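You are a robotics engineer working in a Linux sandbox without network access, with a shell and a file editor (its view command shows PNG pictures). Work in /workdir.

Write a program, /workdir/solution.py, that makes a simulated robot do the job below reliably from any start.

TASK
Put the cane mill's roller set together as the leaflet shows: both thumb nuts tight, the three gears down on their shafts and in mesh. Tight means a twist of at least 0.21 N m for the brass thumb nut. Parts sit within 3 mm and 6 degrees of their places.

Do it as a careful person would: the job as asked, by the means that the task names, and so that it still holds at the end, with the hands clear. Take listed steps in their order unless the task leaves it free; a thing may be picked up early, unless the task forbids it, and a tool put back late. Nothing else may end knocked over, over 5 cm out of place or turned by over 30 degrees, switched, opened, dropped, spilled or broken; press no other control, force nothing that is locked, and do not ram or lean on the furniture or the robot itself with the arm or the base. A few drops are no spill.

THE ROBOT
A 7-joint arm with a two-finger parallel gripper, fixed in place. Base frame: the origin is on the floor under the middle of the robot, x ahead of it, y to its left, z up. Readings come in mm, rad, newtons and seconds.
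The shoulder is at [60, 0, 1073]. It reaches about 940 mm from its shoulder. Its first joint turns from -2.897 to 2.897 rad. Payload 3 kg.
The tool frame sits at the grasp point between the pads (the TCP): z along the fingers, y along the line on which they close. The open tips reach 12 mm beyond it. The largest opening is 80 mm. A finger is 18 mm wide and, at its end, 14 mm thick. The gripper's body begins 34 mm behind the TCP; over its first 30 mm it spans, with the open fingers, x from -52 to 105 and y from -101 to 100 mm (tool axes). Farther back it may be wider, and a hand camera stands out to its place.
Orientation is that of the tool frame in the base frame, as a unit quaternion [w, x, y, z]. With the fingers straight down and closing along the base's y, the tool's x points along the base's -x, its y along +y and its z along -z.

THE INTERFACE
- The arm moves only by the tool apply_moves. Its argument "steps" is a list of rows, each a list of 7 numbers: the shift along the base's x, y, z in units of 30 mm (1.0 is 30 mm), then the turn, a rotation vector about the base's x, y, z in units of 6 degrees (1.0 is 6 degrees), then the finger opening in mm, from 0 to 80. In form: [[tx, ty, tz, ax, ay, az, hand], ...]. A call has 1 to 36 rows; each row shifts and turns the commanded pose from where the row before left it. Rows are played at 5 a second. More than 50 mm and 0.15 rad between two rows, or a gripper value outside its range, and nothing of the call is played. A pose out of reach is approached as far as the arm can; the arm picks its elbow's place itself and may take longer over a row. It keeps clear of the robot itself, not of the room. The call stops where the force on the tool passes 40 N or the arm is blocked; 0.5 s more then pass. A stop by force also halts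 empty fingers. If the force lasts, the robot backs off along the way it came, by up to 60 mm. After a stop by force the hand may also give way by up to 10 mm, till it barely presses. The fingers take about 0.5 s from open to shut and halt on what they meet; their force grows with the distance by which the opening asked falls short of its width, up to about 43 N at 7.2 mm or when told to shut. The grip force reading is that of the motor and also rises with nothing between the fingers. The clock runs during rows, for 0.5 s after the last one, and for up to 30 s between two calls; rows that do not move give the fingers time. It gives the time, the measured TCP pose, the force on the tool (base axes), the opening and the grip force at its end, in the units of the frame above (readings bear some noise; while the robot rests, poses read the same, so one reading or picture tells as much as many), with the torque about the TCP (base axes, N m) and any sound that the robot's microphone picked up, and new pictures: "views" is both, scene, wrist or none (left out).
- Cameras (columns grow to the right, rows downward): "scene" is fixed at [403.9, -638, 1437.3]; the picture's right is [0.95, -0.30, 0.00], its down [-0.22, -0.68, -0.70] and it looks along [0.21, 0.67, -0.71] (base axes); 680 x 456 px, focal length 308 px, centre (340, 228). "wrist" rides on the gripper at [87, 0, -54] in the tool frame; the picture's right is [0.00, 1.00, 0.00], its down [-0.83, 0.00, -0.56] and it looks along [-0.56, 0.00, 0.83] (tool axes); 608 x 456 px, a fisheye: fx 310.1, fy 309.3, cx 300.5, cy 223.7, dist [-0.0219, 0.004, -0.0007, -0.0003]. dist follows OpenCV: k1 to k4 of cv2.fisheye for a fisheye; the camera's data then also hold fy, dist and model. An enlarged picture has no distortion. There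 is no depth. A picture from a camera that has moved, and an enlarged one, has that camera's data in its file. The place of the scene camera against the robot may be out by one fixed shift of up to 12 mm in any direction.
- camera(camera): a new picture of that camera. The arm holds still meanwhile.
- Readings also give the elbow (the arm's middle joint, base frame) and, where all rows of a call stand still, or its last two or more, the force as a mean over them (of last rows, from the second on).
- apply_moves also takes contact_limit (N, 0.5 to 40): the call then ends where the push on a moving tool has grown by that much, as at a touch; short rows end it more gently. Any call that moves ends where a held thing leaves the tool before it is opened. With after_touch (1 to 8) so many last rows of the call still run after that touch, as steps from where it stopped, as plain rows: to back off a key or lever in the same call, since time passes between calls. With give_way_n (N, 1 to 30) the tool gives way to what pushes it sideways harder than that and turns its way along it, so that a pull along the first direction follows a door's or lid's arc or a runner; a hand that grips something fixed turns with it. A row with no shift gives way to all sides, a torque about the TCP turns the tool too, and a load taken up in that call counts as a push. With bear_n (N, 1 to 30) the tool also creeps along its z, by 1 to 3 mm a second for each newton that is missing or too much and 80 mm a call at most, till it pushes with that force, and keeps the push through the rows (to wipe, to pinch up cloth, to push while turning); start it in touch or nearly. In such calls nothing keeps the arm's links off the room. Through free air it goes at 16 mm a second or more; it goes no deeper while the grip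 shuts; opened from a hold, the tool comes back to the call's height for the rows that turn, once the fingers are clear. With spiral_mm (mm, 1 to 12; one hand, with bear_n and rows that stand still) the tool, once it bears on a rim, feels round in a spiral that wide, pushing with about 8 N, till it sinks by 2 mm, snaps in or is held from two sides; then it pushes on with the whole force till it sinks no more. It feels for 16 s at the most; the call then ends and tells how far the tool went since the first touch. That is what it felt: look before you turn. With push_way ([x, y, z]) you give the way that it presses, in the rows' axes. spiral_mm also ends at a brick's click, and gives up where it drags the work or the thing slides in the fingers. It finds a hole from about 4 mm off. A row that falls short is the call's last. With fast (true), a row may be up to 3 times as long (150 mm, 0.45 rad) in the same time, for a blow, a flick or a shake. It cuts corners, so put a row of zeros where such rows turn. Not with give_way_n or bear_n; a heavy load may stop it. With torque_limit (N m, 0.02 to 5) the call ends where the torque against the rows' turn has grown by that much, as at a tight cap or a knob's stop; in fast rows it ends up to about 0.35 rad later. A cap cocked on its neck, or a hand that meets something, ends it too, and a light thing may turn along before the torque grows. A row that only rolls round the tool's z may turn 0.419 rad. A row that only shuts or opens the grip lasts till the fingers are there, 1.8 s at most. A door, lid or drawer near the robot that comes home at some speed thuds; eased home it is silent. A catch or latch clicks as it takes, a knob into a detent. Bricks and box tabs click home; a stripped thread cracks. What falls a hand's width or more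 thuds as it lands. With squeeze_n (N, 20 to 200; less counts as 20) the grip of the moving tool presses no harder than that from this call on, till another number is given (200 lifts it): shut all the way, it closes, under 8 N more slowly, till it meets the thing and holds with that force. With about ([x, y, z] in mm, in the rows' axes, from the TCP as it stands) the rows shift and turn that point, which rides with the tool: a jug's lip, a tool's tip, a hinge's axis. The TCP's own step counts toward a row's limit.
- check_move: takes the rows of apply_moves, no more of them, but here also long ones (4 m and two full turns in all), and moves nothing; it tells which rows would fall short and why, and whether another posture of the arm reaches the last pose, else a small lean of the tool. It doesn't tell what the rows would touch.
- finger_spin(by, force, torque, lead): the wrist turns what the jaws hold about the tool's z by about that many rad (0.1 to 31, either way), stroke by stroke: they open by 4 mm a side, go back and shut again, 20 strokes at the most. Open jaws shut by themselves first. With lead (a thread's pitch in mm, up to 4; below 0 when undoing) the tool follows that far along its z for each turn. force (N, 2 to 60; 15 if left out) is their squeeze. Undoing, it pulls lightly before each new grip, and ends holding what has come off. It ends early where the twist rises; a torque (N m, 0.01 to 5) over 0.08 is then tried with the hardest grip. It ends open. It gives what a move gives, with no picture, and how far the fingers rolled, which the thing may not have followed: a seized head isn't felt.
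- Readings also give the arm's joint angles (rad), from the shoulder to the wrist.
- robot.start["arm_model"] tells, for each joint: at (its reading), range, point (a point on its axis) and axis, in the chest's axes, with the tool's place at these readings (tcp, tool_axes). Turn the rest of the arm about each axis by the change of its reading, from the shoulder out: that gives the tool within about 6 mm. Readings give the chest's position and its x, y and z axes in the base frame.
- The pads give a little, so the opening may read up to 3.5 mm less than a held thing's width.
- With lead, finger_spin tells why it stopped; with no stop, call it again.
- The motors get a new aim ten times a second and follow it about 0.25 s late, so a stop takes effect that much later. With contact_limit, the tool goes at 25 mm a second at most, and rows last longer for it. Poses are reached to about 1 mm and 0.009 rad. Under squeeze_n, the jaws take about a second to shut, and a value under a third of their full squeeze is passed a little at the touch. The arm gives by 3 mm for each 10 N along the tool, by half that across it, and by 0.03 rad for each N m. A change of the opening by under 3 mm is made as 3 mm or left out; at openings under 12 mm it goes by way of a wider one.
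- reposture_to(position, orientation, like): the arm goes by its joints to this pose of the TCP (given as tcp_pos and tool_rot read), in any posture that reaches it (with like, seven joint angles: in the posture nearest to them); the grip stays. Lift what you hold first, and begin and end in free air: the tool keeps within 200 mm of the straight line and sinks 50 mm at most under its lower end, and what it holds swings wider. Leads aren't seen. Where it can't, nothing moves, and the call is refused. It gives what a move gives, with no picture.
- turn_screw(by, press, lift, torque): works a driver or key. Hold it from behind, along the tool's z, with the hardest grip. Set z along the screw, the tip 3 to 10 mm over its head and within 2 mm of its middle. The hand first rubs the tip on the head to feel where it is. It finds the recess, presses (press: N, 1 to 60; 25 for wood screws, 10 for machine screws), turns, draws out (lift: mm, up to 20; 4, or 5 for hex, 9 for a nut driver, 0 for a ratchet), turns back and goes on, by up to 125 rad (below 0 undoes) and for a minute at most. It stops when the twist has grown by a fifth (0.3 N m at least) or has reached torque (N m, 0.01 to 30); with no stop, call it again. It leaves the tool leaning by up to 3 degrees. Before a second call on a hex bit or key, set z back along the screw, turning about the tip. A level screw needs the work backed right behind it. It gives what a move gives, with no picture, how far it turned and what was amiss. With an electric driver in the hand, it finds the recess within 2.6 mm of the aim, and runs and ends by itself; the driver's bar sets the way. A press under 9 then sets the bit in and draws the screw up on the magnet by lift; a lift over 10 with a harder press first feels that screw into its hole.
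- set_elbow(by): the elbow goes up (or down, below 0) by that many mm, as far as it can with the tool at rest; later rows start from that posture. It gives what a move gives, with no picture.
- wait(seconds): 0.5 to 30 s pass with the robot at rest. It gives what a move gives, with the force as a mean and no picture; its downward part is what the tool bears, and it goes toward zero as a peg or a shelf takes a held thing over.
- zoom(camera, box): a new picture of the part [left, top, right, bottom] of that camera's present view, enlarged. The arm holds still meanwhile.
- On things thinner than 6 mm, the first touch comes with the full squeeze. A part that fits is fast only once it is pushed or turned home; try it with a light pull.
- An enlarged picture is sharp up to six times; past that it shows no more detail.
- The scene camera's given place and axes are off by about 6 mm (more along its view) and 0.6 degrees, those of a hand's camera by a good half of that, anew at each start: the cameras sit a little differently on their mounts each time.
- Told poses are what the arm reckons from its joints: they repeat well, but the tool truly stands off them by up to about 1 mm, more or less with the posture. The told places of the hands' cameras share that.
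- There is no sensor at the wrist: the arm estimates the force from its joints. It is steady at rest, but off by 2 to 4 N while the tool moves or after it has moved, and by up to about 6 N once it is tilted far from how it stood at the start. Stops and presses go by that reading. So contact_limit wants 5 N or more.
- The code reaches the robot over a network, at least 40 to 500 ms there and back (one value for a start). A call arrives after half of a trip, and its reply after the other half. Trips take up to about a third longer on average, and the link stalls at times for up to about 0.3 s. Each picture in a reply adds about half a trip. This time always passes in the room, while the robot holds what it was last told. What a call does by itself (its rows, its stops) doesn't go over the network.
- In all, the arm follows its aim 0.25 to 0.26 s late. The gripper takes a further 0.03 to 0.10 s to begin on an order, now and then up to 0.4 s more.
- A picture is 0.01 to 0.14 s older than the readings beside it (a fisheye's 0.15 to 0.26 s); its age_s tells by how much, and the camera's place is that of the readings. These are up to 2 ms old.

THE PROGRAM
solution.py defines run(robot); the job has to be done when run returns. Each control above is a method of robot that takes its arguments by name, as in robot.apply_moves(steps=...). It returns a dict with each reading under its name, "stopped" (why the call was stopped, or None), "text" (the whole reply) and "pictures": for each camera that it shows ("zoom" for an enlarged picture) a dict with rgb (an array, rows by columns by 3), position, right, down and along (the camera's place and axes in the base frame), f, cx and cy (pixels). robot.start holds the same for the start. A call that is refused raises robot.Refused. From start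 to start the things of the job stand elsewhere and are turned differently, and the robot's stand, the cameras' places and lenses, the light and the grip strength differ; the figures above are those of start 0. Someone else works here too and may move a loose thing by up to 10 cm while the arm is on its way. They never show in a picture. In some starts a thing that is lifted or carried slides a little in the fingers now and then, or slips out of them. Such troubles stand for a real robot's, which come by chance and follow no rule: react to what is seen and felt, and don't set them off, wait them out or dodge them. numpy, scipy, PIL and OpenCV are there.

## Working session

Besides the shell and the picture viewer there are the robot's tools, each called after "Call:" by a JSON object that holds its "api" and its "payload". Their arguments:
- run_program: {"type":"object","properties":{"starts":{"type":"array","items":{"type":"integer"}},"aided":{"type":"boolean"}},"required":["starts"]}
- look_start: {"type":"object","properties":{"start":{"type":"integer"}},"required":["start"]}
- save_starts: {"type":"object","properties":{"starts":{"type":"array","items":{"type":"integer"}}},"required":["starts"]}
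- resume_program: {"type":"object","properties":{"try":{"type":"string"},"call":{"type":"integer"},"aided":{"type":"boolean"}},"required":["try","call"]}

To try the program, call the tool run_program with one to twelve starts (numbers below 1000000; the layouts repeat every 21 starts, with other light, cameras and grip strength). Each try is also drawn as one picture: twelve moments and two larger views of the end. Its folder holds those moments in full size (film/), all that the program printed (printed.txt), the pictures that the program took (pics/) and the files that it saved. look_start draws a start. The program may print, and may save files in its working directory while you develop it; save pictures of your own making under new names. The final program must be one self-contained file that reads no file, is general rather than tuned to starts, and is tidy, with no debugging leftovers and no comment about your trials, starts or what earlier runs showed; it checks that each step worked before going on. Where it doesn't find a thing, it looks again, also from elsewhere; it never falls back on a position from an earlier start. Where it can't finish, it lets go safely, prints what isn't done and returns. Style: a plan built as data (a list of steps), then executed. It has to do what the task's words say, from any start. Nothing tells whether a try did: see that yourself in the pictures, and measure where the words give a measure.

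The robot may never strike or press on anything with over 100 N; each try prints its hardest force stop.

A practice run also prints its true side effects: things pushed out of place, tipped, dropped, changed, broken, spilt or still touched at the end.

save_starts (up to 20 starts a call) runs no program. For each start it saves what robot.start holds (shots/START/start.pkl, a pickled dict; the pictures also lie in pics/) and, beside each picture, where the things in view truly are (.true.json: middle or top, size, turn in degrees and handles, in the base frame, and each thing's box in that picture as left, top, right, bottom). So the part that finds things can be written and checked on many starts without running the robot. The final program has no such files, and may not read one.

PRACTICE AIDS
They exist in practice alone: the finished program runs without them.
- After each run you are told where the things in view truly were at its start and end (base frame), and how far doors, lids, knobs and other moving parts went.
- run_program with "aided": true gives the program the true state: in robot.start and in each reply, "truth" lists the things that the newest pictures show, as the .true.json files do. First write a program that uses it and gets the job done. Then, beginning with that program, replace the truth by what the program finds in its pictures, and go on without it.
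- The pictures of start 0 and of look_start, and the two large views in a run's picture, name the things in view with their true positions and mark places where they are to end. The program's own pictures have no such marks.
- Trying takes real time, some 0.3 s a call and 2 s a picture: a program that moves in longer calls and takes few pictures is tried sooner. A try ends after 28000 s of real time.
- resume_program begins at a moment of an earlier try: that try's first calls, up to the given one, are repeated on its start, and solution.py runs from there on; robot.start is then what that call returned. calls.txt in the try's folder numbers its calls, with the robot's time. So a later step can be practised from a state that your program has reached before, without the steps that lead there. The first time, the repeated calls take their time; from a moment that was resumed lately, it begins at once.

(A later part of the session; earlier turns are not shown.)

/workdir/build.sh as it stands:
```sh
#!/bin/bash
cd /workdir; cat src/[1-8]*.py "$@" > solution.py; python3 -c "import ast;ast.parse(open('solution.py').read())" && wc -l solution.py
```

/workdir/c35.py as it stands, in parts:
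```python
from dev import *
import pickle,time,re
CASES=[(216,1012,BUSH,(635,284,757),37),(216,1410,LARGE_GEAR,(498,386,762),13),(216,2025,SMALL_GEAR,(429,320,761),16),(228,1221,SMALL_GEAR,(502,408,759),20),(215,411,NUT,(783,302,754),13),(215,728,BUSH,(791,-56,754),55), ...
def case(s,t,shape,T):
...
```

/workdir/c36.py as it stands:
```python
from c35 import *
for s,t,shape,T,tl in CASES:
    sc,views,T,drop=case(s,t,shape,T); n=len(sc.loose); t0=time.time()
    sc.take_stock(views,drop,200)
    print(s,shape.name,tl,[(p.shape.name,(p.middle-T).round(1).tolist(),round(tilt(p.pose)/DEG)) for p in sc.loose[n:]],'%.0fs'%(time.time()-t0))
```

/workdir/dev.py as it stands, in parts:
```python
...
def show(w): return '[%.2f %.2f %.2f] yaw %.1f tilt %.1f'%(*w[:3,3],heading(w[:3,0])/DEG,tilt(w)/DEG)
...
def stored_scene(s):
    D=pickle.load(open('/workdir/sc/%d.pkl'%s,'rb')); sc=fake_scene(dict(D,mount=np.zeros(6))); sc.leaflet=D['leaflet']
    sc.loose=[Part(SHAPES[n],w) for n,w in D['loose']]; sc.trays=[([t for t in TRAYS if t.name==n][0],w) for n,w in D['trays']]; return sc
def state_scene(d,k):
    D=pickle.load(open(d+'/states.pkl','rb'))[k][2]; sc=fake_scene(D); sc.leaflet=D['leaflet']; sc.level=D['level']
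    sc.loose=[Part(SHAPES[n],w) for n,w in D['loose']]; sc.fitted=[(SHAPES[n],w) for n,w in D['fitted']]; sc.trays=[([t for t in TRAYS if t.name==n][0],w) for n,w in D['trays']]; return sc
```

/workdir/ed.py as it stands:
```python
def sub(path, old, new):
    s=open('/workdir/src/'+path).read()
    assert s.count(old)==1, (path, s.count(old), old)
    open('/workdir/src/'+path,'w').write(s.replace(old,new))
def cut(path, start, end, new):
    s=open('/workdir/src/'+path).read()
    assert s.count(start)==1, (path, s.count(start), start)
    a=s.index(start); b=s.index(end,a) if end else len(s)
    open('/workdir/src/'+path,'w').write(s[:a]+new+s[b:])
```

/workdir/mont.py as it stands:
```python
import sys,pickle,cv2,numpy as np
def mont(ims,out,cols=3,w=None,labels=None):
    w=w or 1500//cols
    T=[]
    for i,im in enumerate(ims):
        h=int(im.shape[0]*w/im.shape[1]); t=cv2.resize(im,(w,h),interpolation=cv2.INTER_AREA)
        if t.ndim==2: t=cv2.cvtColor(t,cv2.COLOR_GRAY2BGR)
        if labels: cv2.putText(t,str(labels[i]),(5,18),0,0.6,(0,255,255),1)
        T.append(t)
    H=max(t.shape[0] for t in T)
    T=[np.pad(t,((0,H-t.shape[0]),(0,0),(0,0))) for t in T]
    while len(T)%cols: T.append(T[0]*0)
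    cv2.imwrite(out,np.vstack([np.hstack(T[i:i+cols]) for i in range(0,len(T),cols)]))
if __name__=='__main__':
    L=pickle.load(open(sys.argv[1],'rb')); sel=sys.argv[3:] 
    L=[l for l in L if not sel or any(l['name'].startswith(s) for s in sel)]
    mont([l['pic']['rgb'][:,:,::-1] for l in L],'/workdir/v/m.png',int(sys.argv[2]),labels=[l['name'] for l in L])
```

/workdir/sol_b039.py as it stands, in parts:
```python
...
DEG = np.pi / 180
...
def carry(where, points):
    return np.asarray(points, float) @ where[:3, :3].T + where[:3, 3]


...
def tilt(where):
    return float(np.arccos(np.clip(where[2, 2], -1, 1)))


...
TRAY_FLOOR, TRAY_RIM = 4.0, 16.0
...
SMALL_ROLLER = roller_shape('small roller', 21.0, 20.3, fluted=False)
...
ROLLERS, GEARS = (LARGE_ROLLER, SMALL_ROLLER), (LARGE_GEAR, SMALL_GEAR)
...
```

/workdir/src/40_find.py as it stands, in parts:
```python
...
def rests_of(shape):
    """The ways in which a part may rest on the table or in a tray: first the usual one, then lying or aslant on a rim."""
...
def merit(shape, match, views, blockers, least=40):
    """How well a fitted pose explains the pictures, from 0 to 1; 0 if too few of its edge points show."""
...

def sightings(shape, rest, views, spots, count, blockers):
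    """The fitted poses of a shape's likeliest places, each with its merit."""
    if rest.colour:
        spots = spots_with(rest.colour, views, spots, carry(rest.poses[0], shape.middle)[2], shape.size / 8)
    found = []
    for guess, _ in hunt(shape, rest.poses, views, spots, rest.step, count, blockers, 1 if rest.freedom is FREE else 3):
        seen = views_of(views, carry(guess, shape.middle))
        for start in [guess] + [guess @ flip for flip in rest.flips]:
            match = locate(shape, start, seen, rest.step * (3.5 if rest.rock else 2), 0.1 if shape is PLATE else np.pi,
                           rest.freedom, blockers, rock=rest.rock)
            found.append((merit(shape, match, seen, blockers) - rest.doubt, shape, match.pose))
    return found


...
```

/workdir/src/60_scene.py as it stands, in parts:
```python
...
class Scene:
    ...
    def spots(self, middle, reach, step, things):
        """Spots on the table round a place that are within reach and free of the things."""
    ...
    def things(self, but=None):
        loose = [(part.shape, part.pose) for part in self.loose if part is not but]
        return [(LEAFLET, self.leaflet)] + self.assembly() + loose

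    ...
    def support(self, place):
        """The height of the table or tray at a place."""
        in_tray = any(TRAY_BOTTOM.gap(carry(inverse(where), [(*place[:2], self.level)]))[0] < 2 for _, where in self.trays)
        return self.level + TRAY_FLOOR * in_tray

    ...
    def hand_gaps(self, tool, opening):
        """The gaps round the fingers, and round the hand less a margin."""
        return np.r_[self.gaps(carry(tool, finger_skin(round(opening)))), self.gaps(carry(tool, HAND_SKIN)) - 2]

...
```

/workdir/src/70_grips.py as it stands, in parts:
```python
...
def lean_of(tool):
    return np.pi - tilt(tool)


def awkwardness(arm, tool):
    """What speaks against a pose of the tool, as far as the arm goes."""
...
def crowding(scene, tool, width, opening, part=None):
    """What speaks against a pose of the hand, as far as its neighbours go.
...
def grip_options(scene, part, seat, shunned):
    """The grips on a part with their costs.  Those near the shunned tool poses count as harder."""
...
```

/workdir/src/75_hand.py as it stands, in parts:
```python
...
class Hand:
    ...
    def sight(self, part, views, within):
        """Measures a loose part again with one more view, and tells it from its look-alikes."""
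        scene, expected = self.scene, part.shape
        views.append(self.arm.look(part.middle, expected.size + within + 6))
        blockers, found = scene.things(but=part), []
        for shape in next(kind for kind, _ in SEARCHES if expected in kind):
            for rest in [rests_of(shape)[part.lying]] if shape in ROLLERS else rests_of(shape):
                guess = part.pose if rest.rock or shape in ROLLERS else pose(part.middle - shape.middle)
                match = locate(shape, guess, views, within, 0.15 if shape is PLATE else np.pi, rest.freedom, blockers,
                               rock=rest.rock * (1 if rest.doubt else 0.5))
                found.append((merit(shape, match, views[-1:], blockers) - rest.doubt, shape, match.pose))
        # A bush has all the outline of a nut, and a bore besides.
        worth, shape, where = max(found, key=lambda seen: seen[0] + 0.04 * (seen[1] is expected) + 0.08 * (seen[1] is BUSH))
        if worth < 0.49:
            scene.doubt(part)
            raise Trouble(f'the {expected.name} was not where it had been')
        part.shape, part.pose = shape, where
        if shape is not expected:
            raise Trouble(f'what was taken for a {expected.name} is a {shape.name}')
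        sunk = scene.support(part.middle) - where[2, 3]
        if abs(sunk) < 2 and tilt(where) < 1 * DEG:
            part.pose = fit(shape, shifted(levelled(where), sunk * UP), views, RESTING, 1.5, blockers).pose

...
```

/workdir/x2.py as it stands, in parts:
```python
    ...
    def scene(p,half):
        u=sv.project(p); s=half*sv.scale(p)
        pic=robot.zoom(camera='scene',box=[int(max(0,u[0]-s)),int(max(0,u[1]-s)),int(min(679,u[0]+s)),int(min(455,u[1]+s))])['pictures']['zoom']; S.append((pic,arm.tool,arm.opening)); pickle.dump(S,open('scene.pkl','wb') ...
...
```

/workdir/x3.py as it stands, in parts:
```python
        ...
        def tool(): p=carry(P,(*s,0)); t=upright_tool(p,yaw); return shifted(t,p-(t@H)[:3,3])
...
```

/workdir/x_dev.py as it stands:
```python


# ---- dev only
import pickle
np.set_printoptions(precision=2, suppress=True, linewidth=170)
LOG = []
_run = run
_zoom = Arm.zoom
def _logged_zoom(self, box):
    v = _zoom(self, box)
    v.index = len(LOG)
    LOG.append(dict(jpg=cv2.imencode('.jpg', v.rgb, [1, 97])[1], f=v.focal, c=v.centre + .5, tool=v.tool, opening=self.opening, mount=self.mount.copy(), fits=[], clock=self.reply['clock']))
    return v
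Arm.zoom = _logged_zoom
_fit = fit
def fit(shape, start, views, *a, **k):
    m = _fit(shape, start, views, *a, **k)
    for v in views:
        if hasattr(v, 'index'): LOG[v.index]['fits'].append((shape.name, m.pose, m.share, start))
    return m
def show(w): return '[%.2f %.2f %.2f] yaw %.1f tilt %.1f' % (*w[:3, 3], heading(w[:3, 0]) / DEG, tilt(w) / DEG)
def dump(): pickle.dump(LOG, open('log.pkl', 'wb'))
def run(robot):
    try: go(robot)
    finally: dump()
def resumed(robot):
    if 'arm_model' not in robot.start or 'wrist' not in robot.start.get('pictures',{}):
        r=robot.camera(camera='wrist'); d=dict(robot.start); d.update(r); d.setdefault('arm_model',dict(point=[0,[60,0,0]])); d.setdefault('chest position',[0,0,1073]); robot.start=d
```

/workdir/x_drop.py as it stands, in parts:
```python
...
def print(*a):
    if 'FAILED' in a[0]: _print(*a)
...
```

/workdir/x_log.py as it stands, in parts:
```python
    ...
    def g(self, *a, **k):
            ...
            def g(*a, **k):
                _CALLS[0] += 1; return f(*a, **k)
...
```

```bash
cd /workdir && tail -n 16 /tmp/bash_jobs.1000/28de7dc46757/stdout; cat dev.py; diff src_bak3/70_grips.py src/70_grips.py
```

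```text
12 bb  >sp14 d532 r0.0 | bb  >sp14 d486 r0.0 | bb  >sp14 d554 r0.0 (37s)
13 sr L lean3 tw-21 d532 sp14 r5.0 | bb  >sp14 d566 r0.0 | bb  >sp14 d615 r0.0 | bb  >sp14 d553 r0.0 (38s)
14 lr L lean3 tw3 d439 sp14 r5.0 | sr  lean9 tw23 d698 sp14 r4.0 | tn  lean10 tw20 d709 sp14 r2.0 | bb  >sp14 d552 r0.0 | bb  >sp14 d540 r0.0 | bb  >sp14 d601 r0.0 (39s)
15 lr L lean2 tw83 d459 sp14 r5.0 | sr L lean14 tw-44 d668 sp14 r5.0 | sr L lean19 tw42 d714 sp14 r4.2 h24 g0 bench (450, 21) | bb  >sp14 d588 r0.0 | bb  >sp14 d543 r0.0 | bb  >sp14 d568 r0.0 (37s)
16 lr L lean1 tw77 d427 sp14 r5.0 | sr  lean29 tw22 d707 sp14 r4.0 | bp  lean4 tw-99 d712 sp14 r2.0 | tn  lean10 tw45 d712 sp14 r2.8 | bb  >sp14 d617 r0.0 | bb  >sp14 d567 r0.0 | bb  >sp14 d614 r0.0 (39s)
17 sr  lean24 tw15 d704 sp14 r4.0 | sr L lean15 tw56 d704 sp14 r5.2 h49 g0 bench (484, 14) | bp  lean16 tw-21 d709 sp14 r2.0 | tn  >sp14 d715 r4.0 | bb  >sp14 d632 r0.0 | bb  >sp14 d589 r0.0 | bb  >sp14 d659 r0.0 (36s)
18 sr  lean19 tw18 d706 sp14 r4.0 | tn  lean0 tw17 d713 sp14 r3.1 | tn  lean9 tw53 d707 sp14 r3.4 | bb  >sp14 d585 r0.0 | bb  >sp14 d616 r0.0 | bb  >sp14 d544 r0.0 (38s)
19 sr  lean14 tw17 d709 sp14 r4.0 | bb  >sp14 d601 r0.0 | bb  >sp14 d556 r0.0 | bb  >sp14 d581 r0.0 (33s)
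216 bush 37 [('bush', [-0.7, 2.3, -7.0], 0)] 1s
216 large gear 13 [('large gear', [-1.1, -0.6, -1.3], 13)] 5s
216 small gear 16 [('small gear', [-1.0, 0.4, -6.3], 0)] 2s
228 small gear 20 [('small gear', [150.9, -86.1, 33.8], 48)] 4s
215 thumb nut 13 [('thumb nut', [0.1, 1.0, -2.1], 0)] 1s
215 bush 55 [('bush', [0.2, 3.9, -3.8], 0)] 1s
215 small gear 180 [('small gear', [-18.3, 311.4, -11.4], 38)] 5s
220 bush 180 [('thumb nut', [-0.8, 0.7, -0.9], 0)] 2s
"dev helpers: load the library, draw overlays"
import glob,pickle,sys,os
src=''.join(open(f).read() for f in sorted(glob.glob('/workdir/src/[1-8]*.py')))
exec(compile(src,'lib','exec'))
from mont import mont
np.set_printoptions(precision=2,suppress=True,linewidth=170)
def oldview(l,mount):
    p=l['pic']; A=np.array([p['right'],p['down'],p['along']]).T; R=turn(turn_of(A@HAND_CAMERA[:3,:3].T))
    t=pose((np.array(p['position'])-R@HAND_CAMERA[:3,3]+l['p'])/2,R)
    v=View(p,np.zeros(6) if mount is None else mount,t,l.get('opening',80)); v.name=l['name']; return v
def overlay(v,items,gain=True):
    im=(np.sqrt(v.rgb[:,:,::-1]/255.)*255).astype(np.uint8).copy()
    for k,(s,w) in enumerate(items):
        P,T=s.edges(w,v.eye); P=P[v.shows(P)]
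        for u in v.project(P): cv2.circle(im,(int(u[0]*8),int(u[1]*8)),11,[(0,0,255),(255,0,0),(0,255,255),(255,0,255)][k%4],-1,cv2.LINE_AA,3)
    return im
def show(w): return '[%.2f %.2f %.2f] yaw %.1f tilt %.1f'%(*w[:3,3],heading(w[:3,0])/DEG,tilt(w)/DEG)
SHAPES={s.name:s for s in globals().values() if isinstance(s,Shape)}
def loadlog(d):
    out=[]
    for i,l in enumerate(pickle.load(open(d+'/log.pkl','rb'))):
        c=l['tool']@HAND_CAMERA
        v=View(dict(rgb=cv2.imdecode(l['jpg'],1),f=l['f'],cx=l['c'][0],cy=l['c'][1],position=c[:3,3]),l['mount'],l['tool'],l['opening'])
        v.l=l; v.name=str(i); out.append(v)
    return out
def oldsurvey(s):
    L=pickle.load(open('/workdir/runs/%s_start%d/log.pkl'%('008' if s<10 else '009',s),'rb'))
    T={}
    for l in L:
        for t in l['truth'] or []: T[(t['name'],tuple(np.round(np.array(t['centre'])/8)))]=t
    return [oldview(l,None) for l in L if l['name'][0]=='z'],list(T.values())
ALL=[s for s in range(20) if s!=12]
def survey(s):
    d='/workdir/runs/%s_start%d'%('019' if s in (1,8) or s>=10 else '018',s)
    V=loadlog(d); S=pickle.load(open(d+'/survey.pkl','rb')); mount=S['mount'].copy()
    for v in V: v.mount=mount
    if '018' in d:
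        c='/workdir/runs/018_start%d/recal.pkl'%s
        if not os.path.exists(c):
            cal=[v for v in V if v.l['opening']<60]; fing=cal[1:8:2][:4]; near=[v for v in cal if v not in fing]
            for v in fing: v.hand=[]
            mount[:]=0; m=fit_mount(S['frame'],near,fing); print(s,show(m.pose),m.share); pickle.dump((mount,levelled(m.pose)),open(c,'wb'))
        mount[:],S['frame']=pickle.load(open(c,'rb'))
    T={}
    for t in S['truth']:
        if not any(n==t['name'] and np.linalg.norm(np.subtract(t['centre'],x['centre']))<8 for (n,_),x in T.items()): T[(t['name'],len(T))]=t
    S['truth']=list(T.values()); S['inner']=[V[i] for i in S['inner']]; S['outer']=[V[i] for i in S['outer']]; S['all']=V; S['mount']=mount
    return S
def fake_scene(S):
    arm=Arm.__new__(Arm); arm.shoulder=S['shoulder']; arm.mount=S['mount']; sc=Scene(arm); sc.frame=S['frame']; sc.level=sc.frame[2,3]; sc.corner=S['corner']; sc.wall=S['wall']; return sc
def stored_scene(s):
    D=pickle.load(open('/workdir/sc/%d.pkl'%s,'rb')); sc=fake_scene(dict(D,mount=np.zeros(6))); sc.leaflet=D['leaflet']
    sc.loose=[Part(SHAPES[n],w) for n,w in D['loose']]; sc.trays=[([t for t in TRAYS if t.name==n][0],w) for n,w in D['trays']]; return sc
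def state_scene(d,k):
    D=pickle.load(open(d+'/states.pkl','rb'))[k][2]; sc=fake_scene(D); sc.leaflet=D['leaflet']; sc.level=D['level']
    sc.loose=[Part(SHAPES[n],w) for n,w in D['loose']]; sc.fitted=[(SHAPES[n],w) for n,w in D['fitted']]; sc.trays=[([t for t in TRAYS if t.name==n][0],w) for n,w in D['trays']]; return sc
6a7
> HOVER, CLOSE_UP = 55.0, 24.0
33a35,38
> def backed(tool, by):
>     return tool @ pose((0, 0, -by))
> 
> 
50c55,58
<     """What speaks against a pose of the hand, as far as its neighbours go, with the fingers open and shut on a part."""
---
>     """What speaks against a pose of the hand, as far as its neighbours go.
> 
>     The fingers need room open and shut on a part, and the hand on its way there and away.
>     """
53a62,64
>     for back, rise in ((CLOSE_UP, 0), (HOVER, 0), (HOVER, 35), (HOVER, 70), (0, 35), (0, 70)):
>         if scene.gaps(carry(shifted(backed(tool, back), rise * UP), HAND_SKIN)).min() < 2.7:
>             return np.inf
80,81c91,92
<             if part.shape is NUT and lean_of(grip.tool) > DEG:
<                 cost += 2 * REGRIP_COST
---
>             if part.shape in (NUT, BUSH) and lean_of(grip.tool) > DEG:
>                 cost += 2 * REGRIP_COST + (lean_of(grip.tool) / (17 * DEG)) ** 2
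```

```bash
cd /workdir && export OMP_NUM_THREADS=1 OPENBLAS_NUM_THREADS=1 && sed 's#/workdir/src/\[1-8\]#/workdir/src_bak3/[1-8]#' dev.py > dev3.py && sed 's/from dev import/from dev3 import/' c14.py > c14b.py && (python c14b.py 9 4 > /tmp/b.out 2>&1 &) ; cat > c37.py <<'E'
from c35 import *
for s,t,shape,T,tl in CASES:
    sc,views,T,drop=case(s,t,shape,T); things=sc.things()
    for way in (0,1):
        rest=rests_of(shape)[way]; spots=sc.spots(drop,200,rest.step,things)
        F=sorted(sightings(shape,rest,views,spots,4+6*way,things),key=lambda f:-f[0])[:4]
        print(s,shape.name,tl,way,[(round(w,2),int(np.linalg.norm(carry(p,shape.middle)-T)),round(tilt(p)/DEG),round(carry(p,shape.cloud)[:,2].min()-sc.support(p[:3,3]))) for w,_,p in F])
E
python c37.py; sleep 20; cat /tmp/b.out; grep -l . runs/*_start{9,30,51,114}/log.txt
```

```text
216 bush 37 0 [(0.65, 7, 0, -1), (0.12, 29, 0, -2), (0.1, 23, 0, -2)]
216 bush 37 1 [(0.54, 7, 16, -3), (0.36, 30, 72, -15), (0.31, 29, 72, 4)]
216 large gear 13 0 [(0.4, 7, 0, 0), (0.17, 162, 0, -1), (0.13, 142, 0, -1), (0.0, 161, 0, -1)]
216 large gear 13 1 [(0.62, 1, 13, -1), (0.55, 207, 58, -11), (0.51, 178, 43, -30), (0.49, 204, 58, -21)]
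216 small gear 16 0 [(0.42, 6, 0, 0), (0.25, 99, 0, -1), (0.19, 110, 0, 4), (0.15, 20, 0, 2)]
216 small gear 16 1 [(0.57, 0, 16, -1), (0.3, 195, 51, -32), (0.23, 23, 98, -8), (0.2, 95, 7, 4)]
228 small gear 20 0 [(0.3, 5, 0, 3), (0.13, 180, 0, 1), (0.13, 184, 0, 3), (0.11, 181, 0, 3)]
228 small gear 20 1 [(0.66, 176, 48, 23), (0.48, 1, 21, -1), (0.41, 109, 67, -18), (0.4, 182, 59, -28)]
215 thumb nut 13 0 [(0.59, 2, 0, -1), (0.32, 128, 0, -1), (0.17, 28, 0, -1), (0.13, 159, 0, -1)]
215 thumb nut 13 1 [(0.51, 8, 34, -9), (0.46, 144, 42, -14), (0.46, 3, 36, -5), (-0.13, 142, 24, -11)]
215 bush 55 0 [(0.44, 5, 0, 3)]
215 bush 55 1 [(0.54, 0, 57, 0)]
215 small gear 180 0 [(0.33, 0, 0, 0), (0.2, 358, 0, -1), (0.2, 323, 0, 4), (0.16, 356, 0, -1)]
215 small gear 180 1 [(0.5, 312, 38, -24), (0.48, 312, 39, -22), (0.46, 296, 45, -9), (0.45, 317, 41, -15)]
220 bush 180 0 [(0.6, 2, 0, -2), (0.31, 63, 0, -2), (0.26, 97, 0, 0), (0.17, 15, 0, -3)]
220 bush 180 1 [(0.61, 58, 5, -1), (0.56, 3, 13, -6), (0.45, 9, 44, -15), (0.45, 5, 15, 1)]
9 sr  lean20 tw18 d707 sp14 r4.0 | sr NOGRIP | tn  lean10 tw17 d700 sp14 r4.1 | bb  >sp14 d518 r0.0 | bb  >sp14 d554 r0.0 | bb  >sp14 d482 r0.0 | sg  lean10 tw70 d426 sp14 r1.5 (14s)
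4 sr  lean34 tw10 d708 sp14 r4.0 | sr L lean14 tw44 d713 sp14 r5.2 h49 g0 bench (505, 14) | bp  NOGOAL bench True | tn  lean0 tw-39 d616 sp7 r3.0 | bb  >sp14 d620 r0.0 | bb  >sp14 d670 r0.0 | bb  >sp14 d632 r0.0 (13s)
runs/034_start51/log.txt
runs/039_start114/log.txtgrep: runs/*_start9/log.txt: No such file or directory
grep: runs/*_start30/log.txt: No such file or directory
```

```bash
cd /workdir && export OMP_NUM_THREADS=1 OPENBLAS_NUM_THREADS=1 && python - <<'E'
from ed import *
sub('40_find.py','''def sightings(shape, rest, views, spots, count, blockers):
    """The fitted poses of a shape's likeliest places, each with its merit."""
''','''def doubt_of(shape, rest, where, table):
    """What speaks against a pose that was found from a rest.  A part that lies aslant has to touch the ground."""
    foot = carry(where, shape.cloud)[:, 2].min() - table
    return rest.doubt if not rest.doubt or -3 < foot < TRAY_FLOOR + 3 else 1.0


def sightings(shape, rest, views, spots, count, blockers):
    """The fitted poses of a shape's likeliest places, each with its merit."""
''')
sub('40_find.py','''            found.append((merit(shape, match, seen, blockers) - rest.doubt, shape, match.pose))
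''','''            doubt = doubt_of(shape, rest, match.pose, spots[0, 2])
            found.append((merit(shape, match, seen, blockers) - doubt, shape, match.pose))
''')
sub('75_hand.py','''                found.append((merit(shape, match, views[-1:], blockers) - rest.doubt, shape, match.pose))
''','''                doubt = doubt_of(shape, rest, match.pose, scene.level)
                found.append((merit(shape, match, views[-1:], blockers) - doubt, shape, match.pose))
''')
E
python c36.py; grep -n "=====\|approach\|TROUBLE" runs/039_start114/log.txt | head -20
```

```text
216 bush 37 [('bush', [-0.7, 2.3, -7.0], 0)] 1s
216 large gear 13 [('large gear', [-1.1, -0.6, -1.3], 13)] 4s
216 small gear 16 [('small gear', [-1.0, 0.4, -6.3], 0)] 2s
228 small gear 20 [('small gear', [0.2, 0.4, -0.9], 21)] 3s
215 thumb nut 13 [('thumb nut', [0.1, 1.0, -2.1], 0)] 1s
215 bush 55 [('bush', [0.2, 3.9, -3.8], 0)] 0s
215 small gear 180 [] 4s
220 bush 180 [('thumb nut', [-0.8, 0.7, -0.9], 0)] 1s
1:t63 v18 carry_out ===== find the frame and the parts done; call 52 cpu 64 rss 339 dq -29 missing {}
4:t98 v20 approach lean0 tw16 d555 lasting True op28
19:t123 v26 carry_out ===== large roller done; call 81 cpu 67 rss 339 dq -26
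22:t133 v28 approach lean20 tw21 d709 lasting True op28
37:t163 v34 carry_out ===== first small roller done; call 109 cpu 71 rss 339 dq -34
40:t173 v36 approach lean23 tw75 d652 lasting False op56
50:t195 v40 approach lean1 tw16 d420 lasting True op28
71:t238 v50 carry_out ===== second small roller done; call 167 cpu 79 rss 339 dq -81
75:t251 v52 approach lean1 tw36 d636 lasting True op24
87:t277 v57 carry_out ===== bearing plate done; call 193 cpu 82 rss 339 dq 4
90:t286 v59 approach lean0 tw62 d650 lasting True op44
128:t413 v65 carry_out ===== first thumb nut done; call 279 cpu 84 rss 339 dq -14
131:t420 v67 approach lean10 tw17 d702 lasting True op44
141:t439 v71 approach lean0 tw18 d617 lasting True op44
181:t578 v77 carry_out ===== second thumb nut done; call 387 cpu 87 rss 339 dq -28
184:t586 v79 approach lean0 tw17 d478 lasting True op46
211:t629 v85 confirm TROUBLE the bush does not show on its seat m0.38
216:t641 v86 carry_out ===== bush of the large roller done; call 430 cpu 89 rss 339 dq -18
219:t649 v88 approach lean0 tw-53 d500 lasting True op46
239:t682 v94 carry_out ===== bush of the first small roller done; call 461 cpu 92 rss 339 dq -17
```

```bash
cd /workdir && export OMP_NUM_THREADS=1 OPENBLAS_NUM_THREADS=1 && ls runs | grep -E "start(9|30|51|114|72|93)$"; cat > c38.py <<'E'
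from dev import *
SC=[('stored',stored_scene(9))]+[(d,state_scene(d,0)) for d in ('runs/034_start51','runs/039_start114')]
for n,sc in SC:
    print(n,'leaflet',show(sc.leaflet),'wall',sc.wall,[ (t.name,show(w)) for t,w in sc.trays])
    for p in sc.loose:
        if p.shape in ROLLERS: print('   ',p.shape.name,show(p.pose),p.middle)
    P=[p for p in sc.loose if p.shape is SMALL_ROLLER and p.lying]
    for p in P:
        O=list(grip_options(sc,p,sc.frame,[]))
        ok=[(c+awkwardness(sc.arm,t),t,w,g) for c,t,w,g in O]; ok=[o for o in ok if o[0]<np.inf]
        good=[(c+crowding(sc,t,w,w+7,p),t,w,g) for c,t,w,g in ok]; good=sorted([o for o in good if o[0]<np.inf],key=lambda o:o[0])
        print('   options',len(O),len(ok),len(good),[(round(c,1),round(g.tool[2,3]),round(lean_of(t)/DEG),round(sc.hand_gaps(t,w+7).min(),1)) for c,t,w,g in good[:6]])
E
python c38.py
```

```text
008_start9
018_start9
023_start30
034_start51
039_start114
stored leaflet [421.82 742.37 741.09] yaw -40.7 tilt 0.0 wall -135.0 [('roller tray', '[105.13 761.19 740.05] yaw -40.8 tilt 0.0'), ('gear tray', '[543.88 323.72 739.30] yaw -50.1 tilt 0.0')]
    small roller [202.87 844.45 744.68] yaw 37.8 tilt 0.0 [203.03 844.55 803.43]
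    large roller [154.67 635.37 743.12] yaw -40.9 tilt 0.0 [154.82 635.27 801.87]
runs/034_start51 leaflet [423.49 742.97 740.92] yaw -40.6 tilt 0.0 wall -140.0 [('roller tray', '[106.90 761.38 739.62] yaw -40.7 tilt 0.1'), ('gear tray', '[544.51 321.19 739.76] yaw -49.5 tilt 0.0')]
    small roller [204.38 845.05 744.04] yaw 39.5 tilt 0.0 [204.52 845.16 802.79]
    large roller [156.64 635.77 742.08] yaw -39.9 tilt 0.0 [156.78 635.64 800.82]
runs/039_start114 leaflet [420.91 743.86 741.84] yaw -40.5 tilt 0.0 wall -145.0 [('roller tray', '[104.70 761.36 739.57] yaw -40.6 tilt 0.0'), ('gear tray', '[545.00 323.75 740.00] yaw -49.4 tilt 0.0')]
    small roller [202.53 845.32 743.64] yaw 40.0 tilt 0.0 [202.67 845.45 802.39]
    large roller [154.15 635.26 744.05] yaw -42.2 tilt 0.0 [154.27 635.15 802.8 ]
    small roller [274.92 773.47 782.58] yaw -4.1 tilt 105.6 [325.85 748.72 766.93]
   options 2408 938 159 [(np.float64(12.5), 49, 23, np.float64(3.9)), (np.float64(13.0), 50, 25, np.float64(3.9)), (np.float64(13.2), 37, 14, np.float64(3.9)), (np.float64(13.4), 49, 23, np.float64(3.9)), (np.float64(13.7), 50, 25, np.float64(3.9)), (np.float64(13.9), 50, 28, np.float64(3.9))]
```

```bash
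cd /workdir && ./build.sh x_dev.py x_log.py
```

```text
2086 solution.py
```

Call:
{"api": "run_program", "payload": {"starts": [310,311,312,313,314,315,316,317,318,319]}}

```text
start 310: the program ran to its end; ended at 1019 s after 602 calls; force stops 0; side effects: none; picture: runs/041_start310/film.png
truly, at the start (base frame, mm): cane mill frame middle [617.0, -411.0, 800.0], turned -167.0 degrees; large mill roller middle [533.0, -215.0, 767.0], turned -42.0 degrees; brass bush middle [399.0, -508.0, 751.0], turned -54.0 degrees; large gear middle [288.0, -499.0, 755.0], turned -144.0 degrees; small mill roller middle [913.0, -209.0, 803.0], turned -4.0 degrees; brass bush middle [330.0, -557.0, 751.0], turned -54.0 degrees; small gear middle [360.0, -448.0, 755.0], turned -127.0 degrees; small mill roller middle [770.0, -276.0, 803.0], turned 20.0 degrees; brass bush middle [261.0, -607.0, 751.0], turned -54.0 degrees; small gear middle [209.0, -572.0, 755.0], turned 46.0 degrees; bearing plate middle [374.0, -683.0, 771.0], turned 13.0 degrees; brass thumb nut middle [805.0, -140.0, 753.0], turned -169.0 degrees; brass thumb nut middle [874.0, -56.0, 753.0], turned 60.0 degrees; gear tray middle [348.0, -582.0, 748.0], turned -144.0 degrees
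truly, at the end (base frame, mm): cane mill frame middle [617.0, -411.0, 800.0], turned -167.0 degrees; large mill roller middle [621.0, -429.0, 822.0], turned -26.0 degrees; brass bush middle [648.0, -386.0, 856.0], turned -8.0 degrees; large gear middle [621.0, -429.0, 875.0], turned -111.0 degrees; small mill roller middle [648.0, -386.0, 822.0], turned -38.0 degrees; small gear middle [577.0, -403.0, 875.0], turned -90.0 degrees; small mill roller middle [578.0, -402.0, 822.0], turned 4.0 degrees; brass bush middle [578.0, -403.0, 856.0], turned 10.0 degrees; small gear middle [648.0, -386.0, 875.0], turned 142.0 degrees; bearing plate middle [615.0, -408.0, 863.0], turned -167.0 degrees; brass thumb nut middle [529.0, -430.0, 863.0], turned -80.0 degrees; brass thumb nut middle [704.0, -389.0, 863.0], turned 127.0 degrees
bush of the second small roller: the bush was not where it had been
second small gear: the arm was stopped: stopped in row 8: the held thing left the tool; the commanded pose is now the measured one
second small gear: the arm was stopped: stopped in row 3: the held thing left the tool; the commanded pose is now the measured one
The roller set is assembled.

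start 311: the program ran to its end; ended at 1778 s after 1163 calls; force stops 0; side effects: cm roller2 on the floor; picture: runs/041_start311/film.png
truly, at the start (base frame, mm): cane mill frame middle [774.0, 62.0, 800.0], turned -162.0 degrees; large mill roller middle [559.0, 129.0, 799.0], turned 77.0 degrees; brass bush middle [724.0, -160.0, 751.0], turned 158.0 degrees; large gear middle [610.0, -262.0, 755.0], turned -97.0 degrees; small mill roller middle [667.0, 576.0, 761.0], turned 8.0 degrees; brass bush middle [682.0, -271.0, 751.0], turned -7.0 degrees; small gear middle [621.0, -174.0, 755.0], turned -80.0 degrees; small mill roller middle [784.0, 477.0, 803.0], turned -110.0 degrees; brass bush middle [671.0, -355.0, 751.0], turned -7.0 degrees; small gear middle [600.0, -349.0, 755.0], turned -63.0 degrees; bearing plate middle [810.0, -336.0, 770.0], turned 138.0 degrees; brass thumb nut middle [582.0, 387.0, 753.0], turned -93.0 degrees; brass thumb nut middle [693.0, 399.0, 753.0], turned 104.0 degrees; roller tray middle [727.0, 351.0, 748.0], turned -80.0 degrees
truly, at the end (base frame, mm): cane mill frame middle [774.0, 62.0, 800.0], turned -162.0 degrees; large mill roller middle [780.0, 44.0, 822.0], turned 68.0 degrees; brass bush middle [724.0, -160.0, 751.0], turned 158.0 degrees; large gear middle [610.0, -262.0, 755.0], turned -97.0 degrees; small mill roller middle [734.0, 67.0, 822.0], turned -27.0 degrees; brass bush middle [682.0, -271.0, 751.0], turned -7.0 degrees; small gear middle [621.0, -174.0, 755.0], turned -80.0 degrees; brass bush middle [671.0, -355.0, 751.0], turned -7.0 degrees; small gear middle [600.0, -349.0, 755.0], turned -63.0 degrees; bearing plate middle [810.0, -336.0, 770.0], turned 138.0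 degrees; brass thumb nut middle [582.0, 387.0, 753.0], turned -93.0 degrees; brass thumb nut middle [693.0, 399.0, 753.0], turned 104.0 degrees
first small roller: the arm was stopped: stopped in row 5: the held thing left the tool; the commanded pose is now the measured one
second small roller: no small roller was found
second small roller: no small roller was found
second small roller: no small roller was found
second small roller: no small roller was found
second small roller: no small roller was found
second small roller: no small roller was found
second small roller: no small roller was found
second small roller: no small roller was found
Stopped: second small roller did not work out
Not done: second small roller, bearing plate, first thumb nut, second thumb nut, bush of the large roller, bush of the first small roller, bush of the second small roller, large gear, first small gear, second small gear

start 312: the program ran to its end; ended at 798 s after 520 calls; force stops 0; side effects: none; picture: runs/041_start312/film.png
truly, at the start (base frame, mm): cane mill frame middle [427.0, 561.0, 800.0], turned 49.0 degrees; large mill roller middle [187.0, 642.0, 803.0], turned -160.0 degrees; brass bush middle [566.0, 420.0, 751.0], turned 7.0 degrees; large gear middle [546.0, 225.0, 755.0], turned -44.0 degrees; small mill roller middle [88.0, 714.0, 803.0], turned -172.0 degrees; brass bush middle [595.0, 277.0, 751.0], turned 46.0 degrees; small gear middle [482.0, 285.0, 755.0], turned -27.0 degrees; small mill roller middle [282.0, 826.0, 803.0], turned -127.0 degrees; brass bush middle [672.0, 218.0, 751.0], turned -149.0 degrees; small gear middle [612.0, 150.0, 755.0], turned 163.0 degrees; bearing plate middle [743.0, 343.0, 771.0], turned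 -35.0 degrees; brass thumb nut middle [92.0, 806.0, 753.0], turned 131.0 degrees; brass thumb nut middle [162.0, 786.0, 753.0], turned -129.0 degrees; gear tray middle [616.0, 298.0, 748.0], turned -44.0 degrees
truly, at the end (base frame, mm): cane mill frame middle [427.0, 561.0, 800.0], turned 48.0 degrees; large mill roller middle [413.0, 573.0, 822.0], turned 179.0 degrees; brass bush middle [416.0, 523.0, 856.0], turned -86.0 degrees; large gear middle [414.0, 574.0, 875.0], turned -2.0 degrees; small gear middle [463.0, 576.0, 875.0], turned -33.0 degrees; small mill roller middle [416.0, 523.0, 822.0], turned -148.0 degrees; brass bush middle [464.0, 576.0, 856.0], turned -101.0 degrees; small gear middle [416.0, 523.0, 875.0], turned -155.0 degrees; bearing plate middle [430.0, 558.0, 863.0], turned 48.0 degrees; brass thumb nut middle [368.0, 493.0, 863.0], turned -156.0 degrees; brass thumb nut middle [487.0, 627.0, 863.0], turned -26.0 degrees
The roller set is assembled.

start 313: the program ran to its end; ended at 857 s after 531 calls; force stops 1, the hardest at 40 N; side effects: none; picture: runs/041_start313/film.png
truly, at the start (base frame, mm): cane mill frame middle [725.0, 96.0, 800.0], turned -102.0 degrees; large mill roller middle [587.0, 159.0, 799.0], turned 46.0 degrees; brass bush middle [661.0, -139.0, 751.0], turned -52.0 degrees; large gear middle [574.0, -251.0, 755.0], turned -74.0 degrees; small mill roller middle [731.0, 513.0, 803.0], turned -125.0 degrees; brass bush middle [644.0, -231.0, 751.0], turned 16.0 degrees; small gear middle [747.0, -103.0, 755.0], turned -150.0 degrees; small mill roller middle [579.0, 415.0, 803.0], turned -60.0 degrees; brass bush middle [667.0, -313.0, 751.0], turned 16.0 degrees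; small gear middle [598.0, -336.0, 755.0], turned -40.0 degrees; bearing plate middle [764.0, -296.0, 770.0], turned -66.0 degrees; brass thumb nut middle [776.0, 372.0, 753.0], turned -34.0 degrees; brass thumb nut middle [601.0, 562.0, 749.0], turned 96.0 degrees
truly, at the end (base frame, mm): cane mill frame middle [724.0, 96.0, 800.0], turned -102.0 degrees; large mill roller middle [743.0, 92.0, 822.0], turned 38.0 degrees; brass bush middle [700.0, 64.0, 856.0], turned 25.0 degrees; large gear middle [743.0, 92.0, 875.0], turned -54.0 degrees; small mill roller middle [715.0, 135.0, 822.0], turned -141.0 degrees; small gear middle [715.0, 136.0, 875.0], turned 129.0 degrees; small mill roller middle [699.0, 65.0, 822.0], turned -102.0 degrees; brass bush middle [715.0, 135.0, 856.0], turned 94.0 degrees; small gear middle [700.0, 65.0, 875.0], turned -14.0 degrees; bearing plate middle [721.0, 97.0, 863.0], turned -102.0 degrees; brass thumb nut middle [742.0, 185.0, 863.0], turned 91.0 degrees; brass thumb nut middle [704.0, 9.0, 863.0], turned 165.0 degrees
The roller set is assembled.

start 314: the program ran to its end; ended at 818 s after 517 calls; force stops 1, the hardest at 40 N; side effects: none; picture: runs/041_start314/film.png
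truly, at the start (base frame, mm): cane mill frame middle [520.0, 498.0, 800.0], turned -43.0 degrees; large mill roller middle [374.0, 301.0, 799.0], turned 95.0 degrees; brass bush middle [615.0, 267.0, 751.0], turned -100.0 degrees; large gear middle [595.0, 172.0, 755.0], turned -53.0 degrees; small mill roller middle [230.0, 663.0, 803.0], turned -45.0 degrees; brass bush middle [652.0, 216.0, 751.0], turned 37.0 degrees; small gear middle [542.0, 242.0, 755.0], turned -36.0 degrees; small mill roller middle [344.0, 604.0, 803.0], turned 167.0 degrees; brass bush middle [704.0, 148.0, 751.0], turned 37.0 degrees; small gear middle [648.0, 102.0, 755.0], turned -19.0 degrees; bearing plate middle [790.0, 259.0, 771.0], turned -76.0 degrees; brass thumb nut middle [153.0, 686.0, 753.0], turned 3.0 degrees; brass thumb nut middle [180.0, 767.0, 753.0], turned -168.0 degrees; gear tray middle [676.0, 234.0, 748.0], turned -53.0 degrees
truly, at the end (base frame, mm): cane mill frame middle [520.0, 497.0, 800.0], turned -43.0 degrees; large mill roller middle [533.0, 511.0, 822.0], turned 98.0 degrees; large gear middle [533.0, 511.0, 875.0], turned 5.0 degrees; small mill roller middle [481.0, 509.0, 822.0], turned -73.0 degrees; brass bush middle [533.0, 460.0, 856.0], turned 34.0 degrees; small gear middle [481.0, 509.0, 875.0], turned 17.0 degrees; small mill roller middle [534.0, 460.0, 822.0], turned 151.0 degrees; brass bush middle [481.0, 509.0, 856.0], turned 70.0 degrees; small gear middle [534.0, 460.0, 875.0], turned 66.0 degrees; bearing plate middle [517.0, 495.0, 863.0], turned -43.0 degrees; brass thumb nut middle [584.0, 434.0, 863.0], turned 62.0 degrees; brass thumb nut middle [453.0, 558.0, 863.0], turned -83.0 degrees
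The roller set is assembled.

start 315: the program ran to its end; ended at 1312 s after 782 calls; force stops 0; side effects: none; picture: runs/041_start315/film.png
truly, at the start (base frame, mm): cane mill frame middle [690.0, -3.0, 800.0], turned -175.0 degrees; large mill roller middle [611.0, 259.0, 803.0], turned -151.0 degrees; brass bush middle [629.0, -222.0, 751.0], turned 4.0 degrees; large gear middle [563.0, -312.0, 755.0], turned -86.0 degrees; small mill roller middle [821.0, 493.0, 766.0], turned 170.0 degrees; brass bush middle [635.0, -307.0, 751.0], turned 4.0 degrees; small gear middle [557.0, -225.0, 755.0], turned -69.0 degrees; small mill roller middle [694.0, 434.0, 803.0], turned -177.0 degrees; brass bush middle [642.0, -391.0, 751.0], turned 4.0 degrees; small gear middle [570.0, -400.0, 755.0], turned -52.0 degrees; bearing plate middle [721.0, -305.0, 771.0], turned 105.0 degrees; brass thumb nut middle [742.0, 324.0, 753.0], turned 76.0 degrees; brass thumb nut middle [697.0, 376.0, 753.0], turned -29.0 degrees; roller tray middle [708.0, 323.0, 748.0], turned -92.0 degrees
truly, at the end (base frame, mm): cane mill frame middle [690.0, -3.0, 800.0], turned -175.0 degrees; large mill roller middle [691.0, -22.0, 822.0], turned -179.0 degrees; brass bush middle [629.0, -222.0, 751.0], turned 4.0 degrees; large gear middle [563.0, -312.0, 755.0], turned -86.0 degrees; small mill roller middle [821.0, 493.0, 766.0], turned 170.0 degrees; brass bush middle [635.0, -307.0, 751.0], turned 4.0 degrees; small gear middle [557.0, -225.0, 755.0], turned -69.0 degrees; small mill roller middle [652.0, 10.0, 822.0], turned 156.0 degrees; brass bush middle [642.0, -391.0, 751.0], turned 4.0 degrees; small gear middle [570.0, -400.0, 755.0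], turned -52.0 degrees; bearing plate middle [721.0, -305.0, 771.0], turned 105.0 degrees; brass thumb nut middle [742.0, 324.0, 753.0], turned 76.0 degrees; brass thumb nut middle [697.0, 376.0, 753.0], turned -29.0 degrees
second small roller: there is no way to take the small roller
second small roller: what was taken for a small roller is a large roller
second small roller: no small roller was found
second small roller: no small roller was found
second small roller: no small roller was found
second small roller: no small roller was found
second small roller: the arm fell short of a pose
second small roller: no small roller was found
Stopped: second small roller did not work out
Not done: second small roller, bearing plate, first thumb nut, second thumb nut, bush of the large roller, bush of the first small roller, bush of the second small roller, large gear, first small gear, second small gear

start 316: the program ran to its end; ended at 873 s after 529 calls; force stops 0; side effects: none; picture: runs/041_start316/film.png
truly, at the start (base frame, mm): cane mill frame middle [664.0, -57.0, 800.0], turned -27.0 degrees; large mill roller middle [701.0, 64.0, 767.0], turned -159.0 degrees; brass bush middle [636.0, -266.0, 751.0], turned 2.0 degrees; large gear middle [567.0, -354.0, 755.0], turned -88.0 degrees; small mill roller middle [699.0, 389.0, 803.0], turned 89.0 degrees; brass bush middle [639.0, -351.0, 751.0], turned 2.0 degrees; small gear middle [564.0, -266.0, 755.0], turned -71.0 degrees; small mill roller middle [717.0, 150.0, 803.0], turned -173.0 degrees; brass bush middle [642.0, -436.0, 751.0], turned 2.0 degrees; small gear middle [570.0, -442.0, 755.0], turned -54.0 degrees; bearing plate middle [747.0, -442.0, 770.0], turned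 -141.0 degrees; brass thumb nut middle [589.0, 360.0, 753.0], turned -174.0 degrees; brass thumb nut middle [696.0, 263.0, 753.0], turned -131.0 degrees
truly, at the end (base frame, mm): cane mill frame middle [663.0, -58.0, 800.0], turned -27.0 degrees; large mill roller middle [671.0, -41.0, 822.0], turned 32.0 degrees; brass bush middle [624.0, -57.0, 856.0], turned -25.0 degrees; large gear middle [671.0, -41.0, 875.0], turned -61.0 degrees; small mill roller middle [624.0, -57.0, 822.0], turned 53.0 degrees; brass bush middle [688.0, -90.0, 856.0], turned -13.0 degrees; small gear middle [624.0, -57.0, 875.0], turned -126.0 degrees; small mill roller middle [687.0, -89.0, 822.0], turned 143.0 degrees; small gear middle [688.0, -89.0, 875.0], turned 52.0 degrees; bearing plate middle [662.0, -61.0, 863.0], turned -27.0 degrees; brass thumb nut middle [582.0, -18.0, 863.0], turned -106.0 degrees; brass thumb nut middle [743.0, -99.0, 863.0], turned -23.0 degrees
large roller: the large roller was not where it had been
The roller set is assembled.

start 317: the program ran to its end; ended at 895 s after 537 calls; force stops 0; side effects: none; picture: runs/041_start317/film.png
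truly, at the start (base frame, mm): cane mill frame middle [424.0, 518.0, 800.0], turned -128.0 degrees; large mill roller middle [267.0, 566.0, 803.0], turned -55.0 degrees; brass bush middle [642.0, 327.0, 751.0], turned -6.0 degrees; large gear middle [583.0, 131.0, 755.0], turned -45.0 degrees; small mill roller middle [198.0, 826.0, 803.0], turned -61.0 degrees; brass bush middle [618.0, 215.0, 751.0], turned 135.0 degrees; small gear middle [521.0, 194.0, 755.0], turned -28.0 degrees; small mill roller middle [257.0, 761.0, 803.0], turned 88.0 degrees; brass bush middle [694.0, 122.0, 751.0], turned 45.0 degrees; small gear middle [666.0, 56.0, 755.0], turned 113.0 degrees; bearing plate middle [792.0, 220.0, 771.0], turned -108.0 degrees; brass thumb nut middle [123.0, 647.0, 753.0], turned 69.0 degrees; brass thumb nut middle [208.0, 682.0, 753.0], turned -19.0 degrees; gear tray middle [655.0, 203.0, 748.0], turned -45.0 degrees
truly, at the end (base frame, mm): cane mill frame middle [424.0, 516.0, 800.0], turned -128.0 degrees; large mill roller middle [439.0, 505.0, 822.0], turned -78.0 degrees; brass bush middle [433.0, 556.0, 856.0], turned -83.0 degrees; large gear middle [440.0, 504.0, 875.0], turned 6.0 degrees; small mill roller middle [433.0, 556.0, 822.0], turned -30.0 degrees; small gear middle [388.0, 499.0, 875.0], turned 17.0 degrees; small mill roller middle [388.0, 499.0, 822.0], turned 23.0 degrees; small gear middle [433.0, 556.0, 875.0], turned -122.0 degrees; bearing plate middle [422.0, 519.0, 863.0], turned -128.0 degrees; brass thumb nut middle [479.0, 587.0, 863.0], turned 172.0 degrees; brass thumb nut middle [367.0, 447.0, 863.0], turned 85.0 degrees
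The roller set is assembled.

start 318: the program ran to its end; ended at 878 s after 564 calls; force stops 0; side effects: none; picture: runs/041_start318/film.png
truly, at the start (base frame, mm): cane mill frame middle [493.0, 527.0, 800.0], turned 127.0 degrees; large mill roller middle [282.0, 440.0, 767.0], turned 43.0 degrees; brass bush middle [615.0, 375.0, 751.0], turned -166.0 degrees; large gear middle [563.0, 164.0, 755.0], turned -47.0 degrees; small mill roller middle [120.0, 864.0, 766.0], turned -142.0 degrees; brass bush middle [616.0, 213.0, 751.0], turned 43.0 degrees; small gear middle [503.0, 228.0, 755.0], turned -30.0 degrees; small mill roller middle [170.0, 668.0, 803.0], turned 60.0 degrees; brass bush middle [674.0, 151.0, 751.0], turned 43.0 degrees; small gear middle [607.0, 93.0, 755.0], turned -132.0 degrees; bearing plate middle [723.0, 266.0, 771.0], turned -114.0 degrees; brass thumb nut middle [272.0, 602.0, 753.0], turned -110.0 degrees; brass thumb nut middle [-4.0, 720.0, 749.0], turned 170.0 degrees; gear tray middle [637.0, 234.0, 748.0], turned -47.0 degrees
truly, at the end (base frame, mm): cane mill frame middle [493.0, 527.0, 800.0], turned 126.0 degrees; large mill roller middle [478.0, 515.0, 822.0], turned -56.0 degrees; brass bush middle [528.0, 507.0, 856.0], turned -179.0 degrees; large gear middle [477.0, 516.0, 875.0], turned 36.0 degrees; small mill roller middle [528.0, 507.0, 822.0], turned -178.0 degrees; small gear middle [528.0, 507.0, 875.0], turned 2.0 degrees; small mill roller middle [485.0, 565.0, 822.0], turned 37.0 degrees; brass bush middle [485.0, 566.0, 856.0], turned 140.0 degrees; small gear middle [485.0, 565.0, 875.0], turned -143.0 degrees; bearing plate middle [495.0, 529.0, 863.0], turned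 126.0 degrees; brass thumb nut middle [547.0, 455.0, 863.0], turned -52.0 degrees; brass thumb nut middle [440.0, 600.0, 863.0], turned -113.0 degrees
The roller set is assembled.

start 319: the program ran to its end; ended at 909 s after 597 calls; force stops 0; side effects: none; picture: runs/041_start319/film.png
truly, at the start (base frame, mm): cane mill frame middle [769.0, 150.0, 800.0], turned 69.0 degrees; large mill roller middle [560.0, 102.0, 799.0], turned 92.0 degrees; brass bush middle [630.0, -68.0, 751.0], turned 0.0 degrees; large gear middle [558.0, -153.0, 755.0], turned -90.0 degrees; small mill roller middle [768.0, 543.0, 803.0], turned -41.0 degrees; brass bush middle [635.0, -186.0, 751.0], turned 82.0 degrees; small gear middle [558.0, -65.0, 755.0], turned -73.0 degrees; small mill roller middle [573.0, 656.0, 761.0], turned 4.0 degrees; brass bush middle [630.0, -238.0, 751.0], turned 0.0 degrees; small gear middle [558.0, -241.0, 755.0], turned -56.0 degrees; bearing plate middle [779.0, -168.0, 770.0], turned -160.0 degrees; brass thumb nut middle [512.0, 529.0, 753.0], turned -2.0 degrees; brass thumb nut middle [717.0, 357.0, 753.0], turned -29.0 degrees; gear tray middle [660.0, -153.0, 748.0], turned -90.0 degrees
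truly, at the end (base frame, mm): cane mill frame middle [768.0, 150.0, 800.0], turned 69.0 degrees; large mill roller middle [750.0, 158.0, 822.0], turned 88.0 degrees; large gear middle [751.0, 158.0, 875.0], turned -92.0 degrees; small mill roller middle [797.0, 178.0, 822.0], turned 19.0 degrees; brass bush middle [797.0, 178.0, 856.0], turned 121.0 degrees; small gear middle [770.0, 111.0, 875.0], turned -53.0 degrees; small mill roller middle [771.0, 111.0, 822.0], turned -52.0 degrees; brass bush middle [770.0, 110.0, 856.0], turned -8.0 degrees; small gear middle [797.0, 179.0, 875.0], turned 17.0 degrees; bearing plate middle [771.0, 149.0, 863.0], turned 69.0 degrees; brass thumb nut middle [737.0, 66.0, 863.0], turned 133.0 degrees; brass thumb nut middle [801.0, 234.0, 863.0], turned 82.0 degrees; gear tray middle [660.0, -153.0, 748.0], turned -90.0 degrees
second small roller: the small roller was not where it had been
bush of the second small roller: the bush was not where it had been
The roller set is assembled.
```

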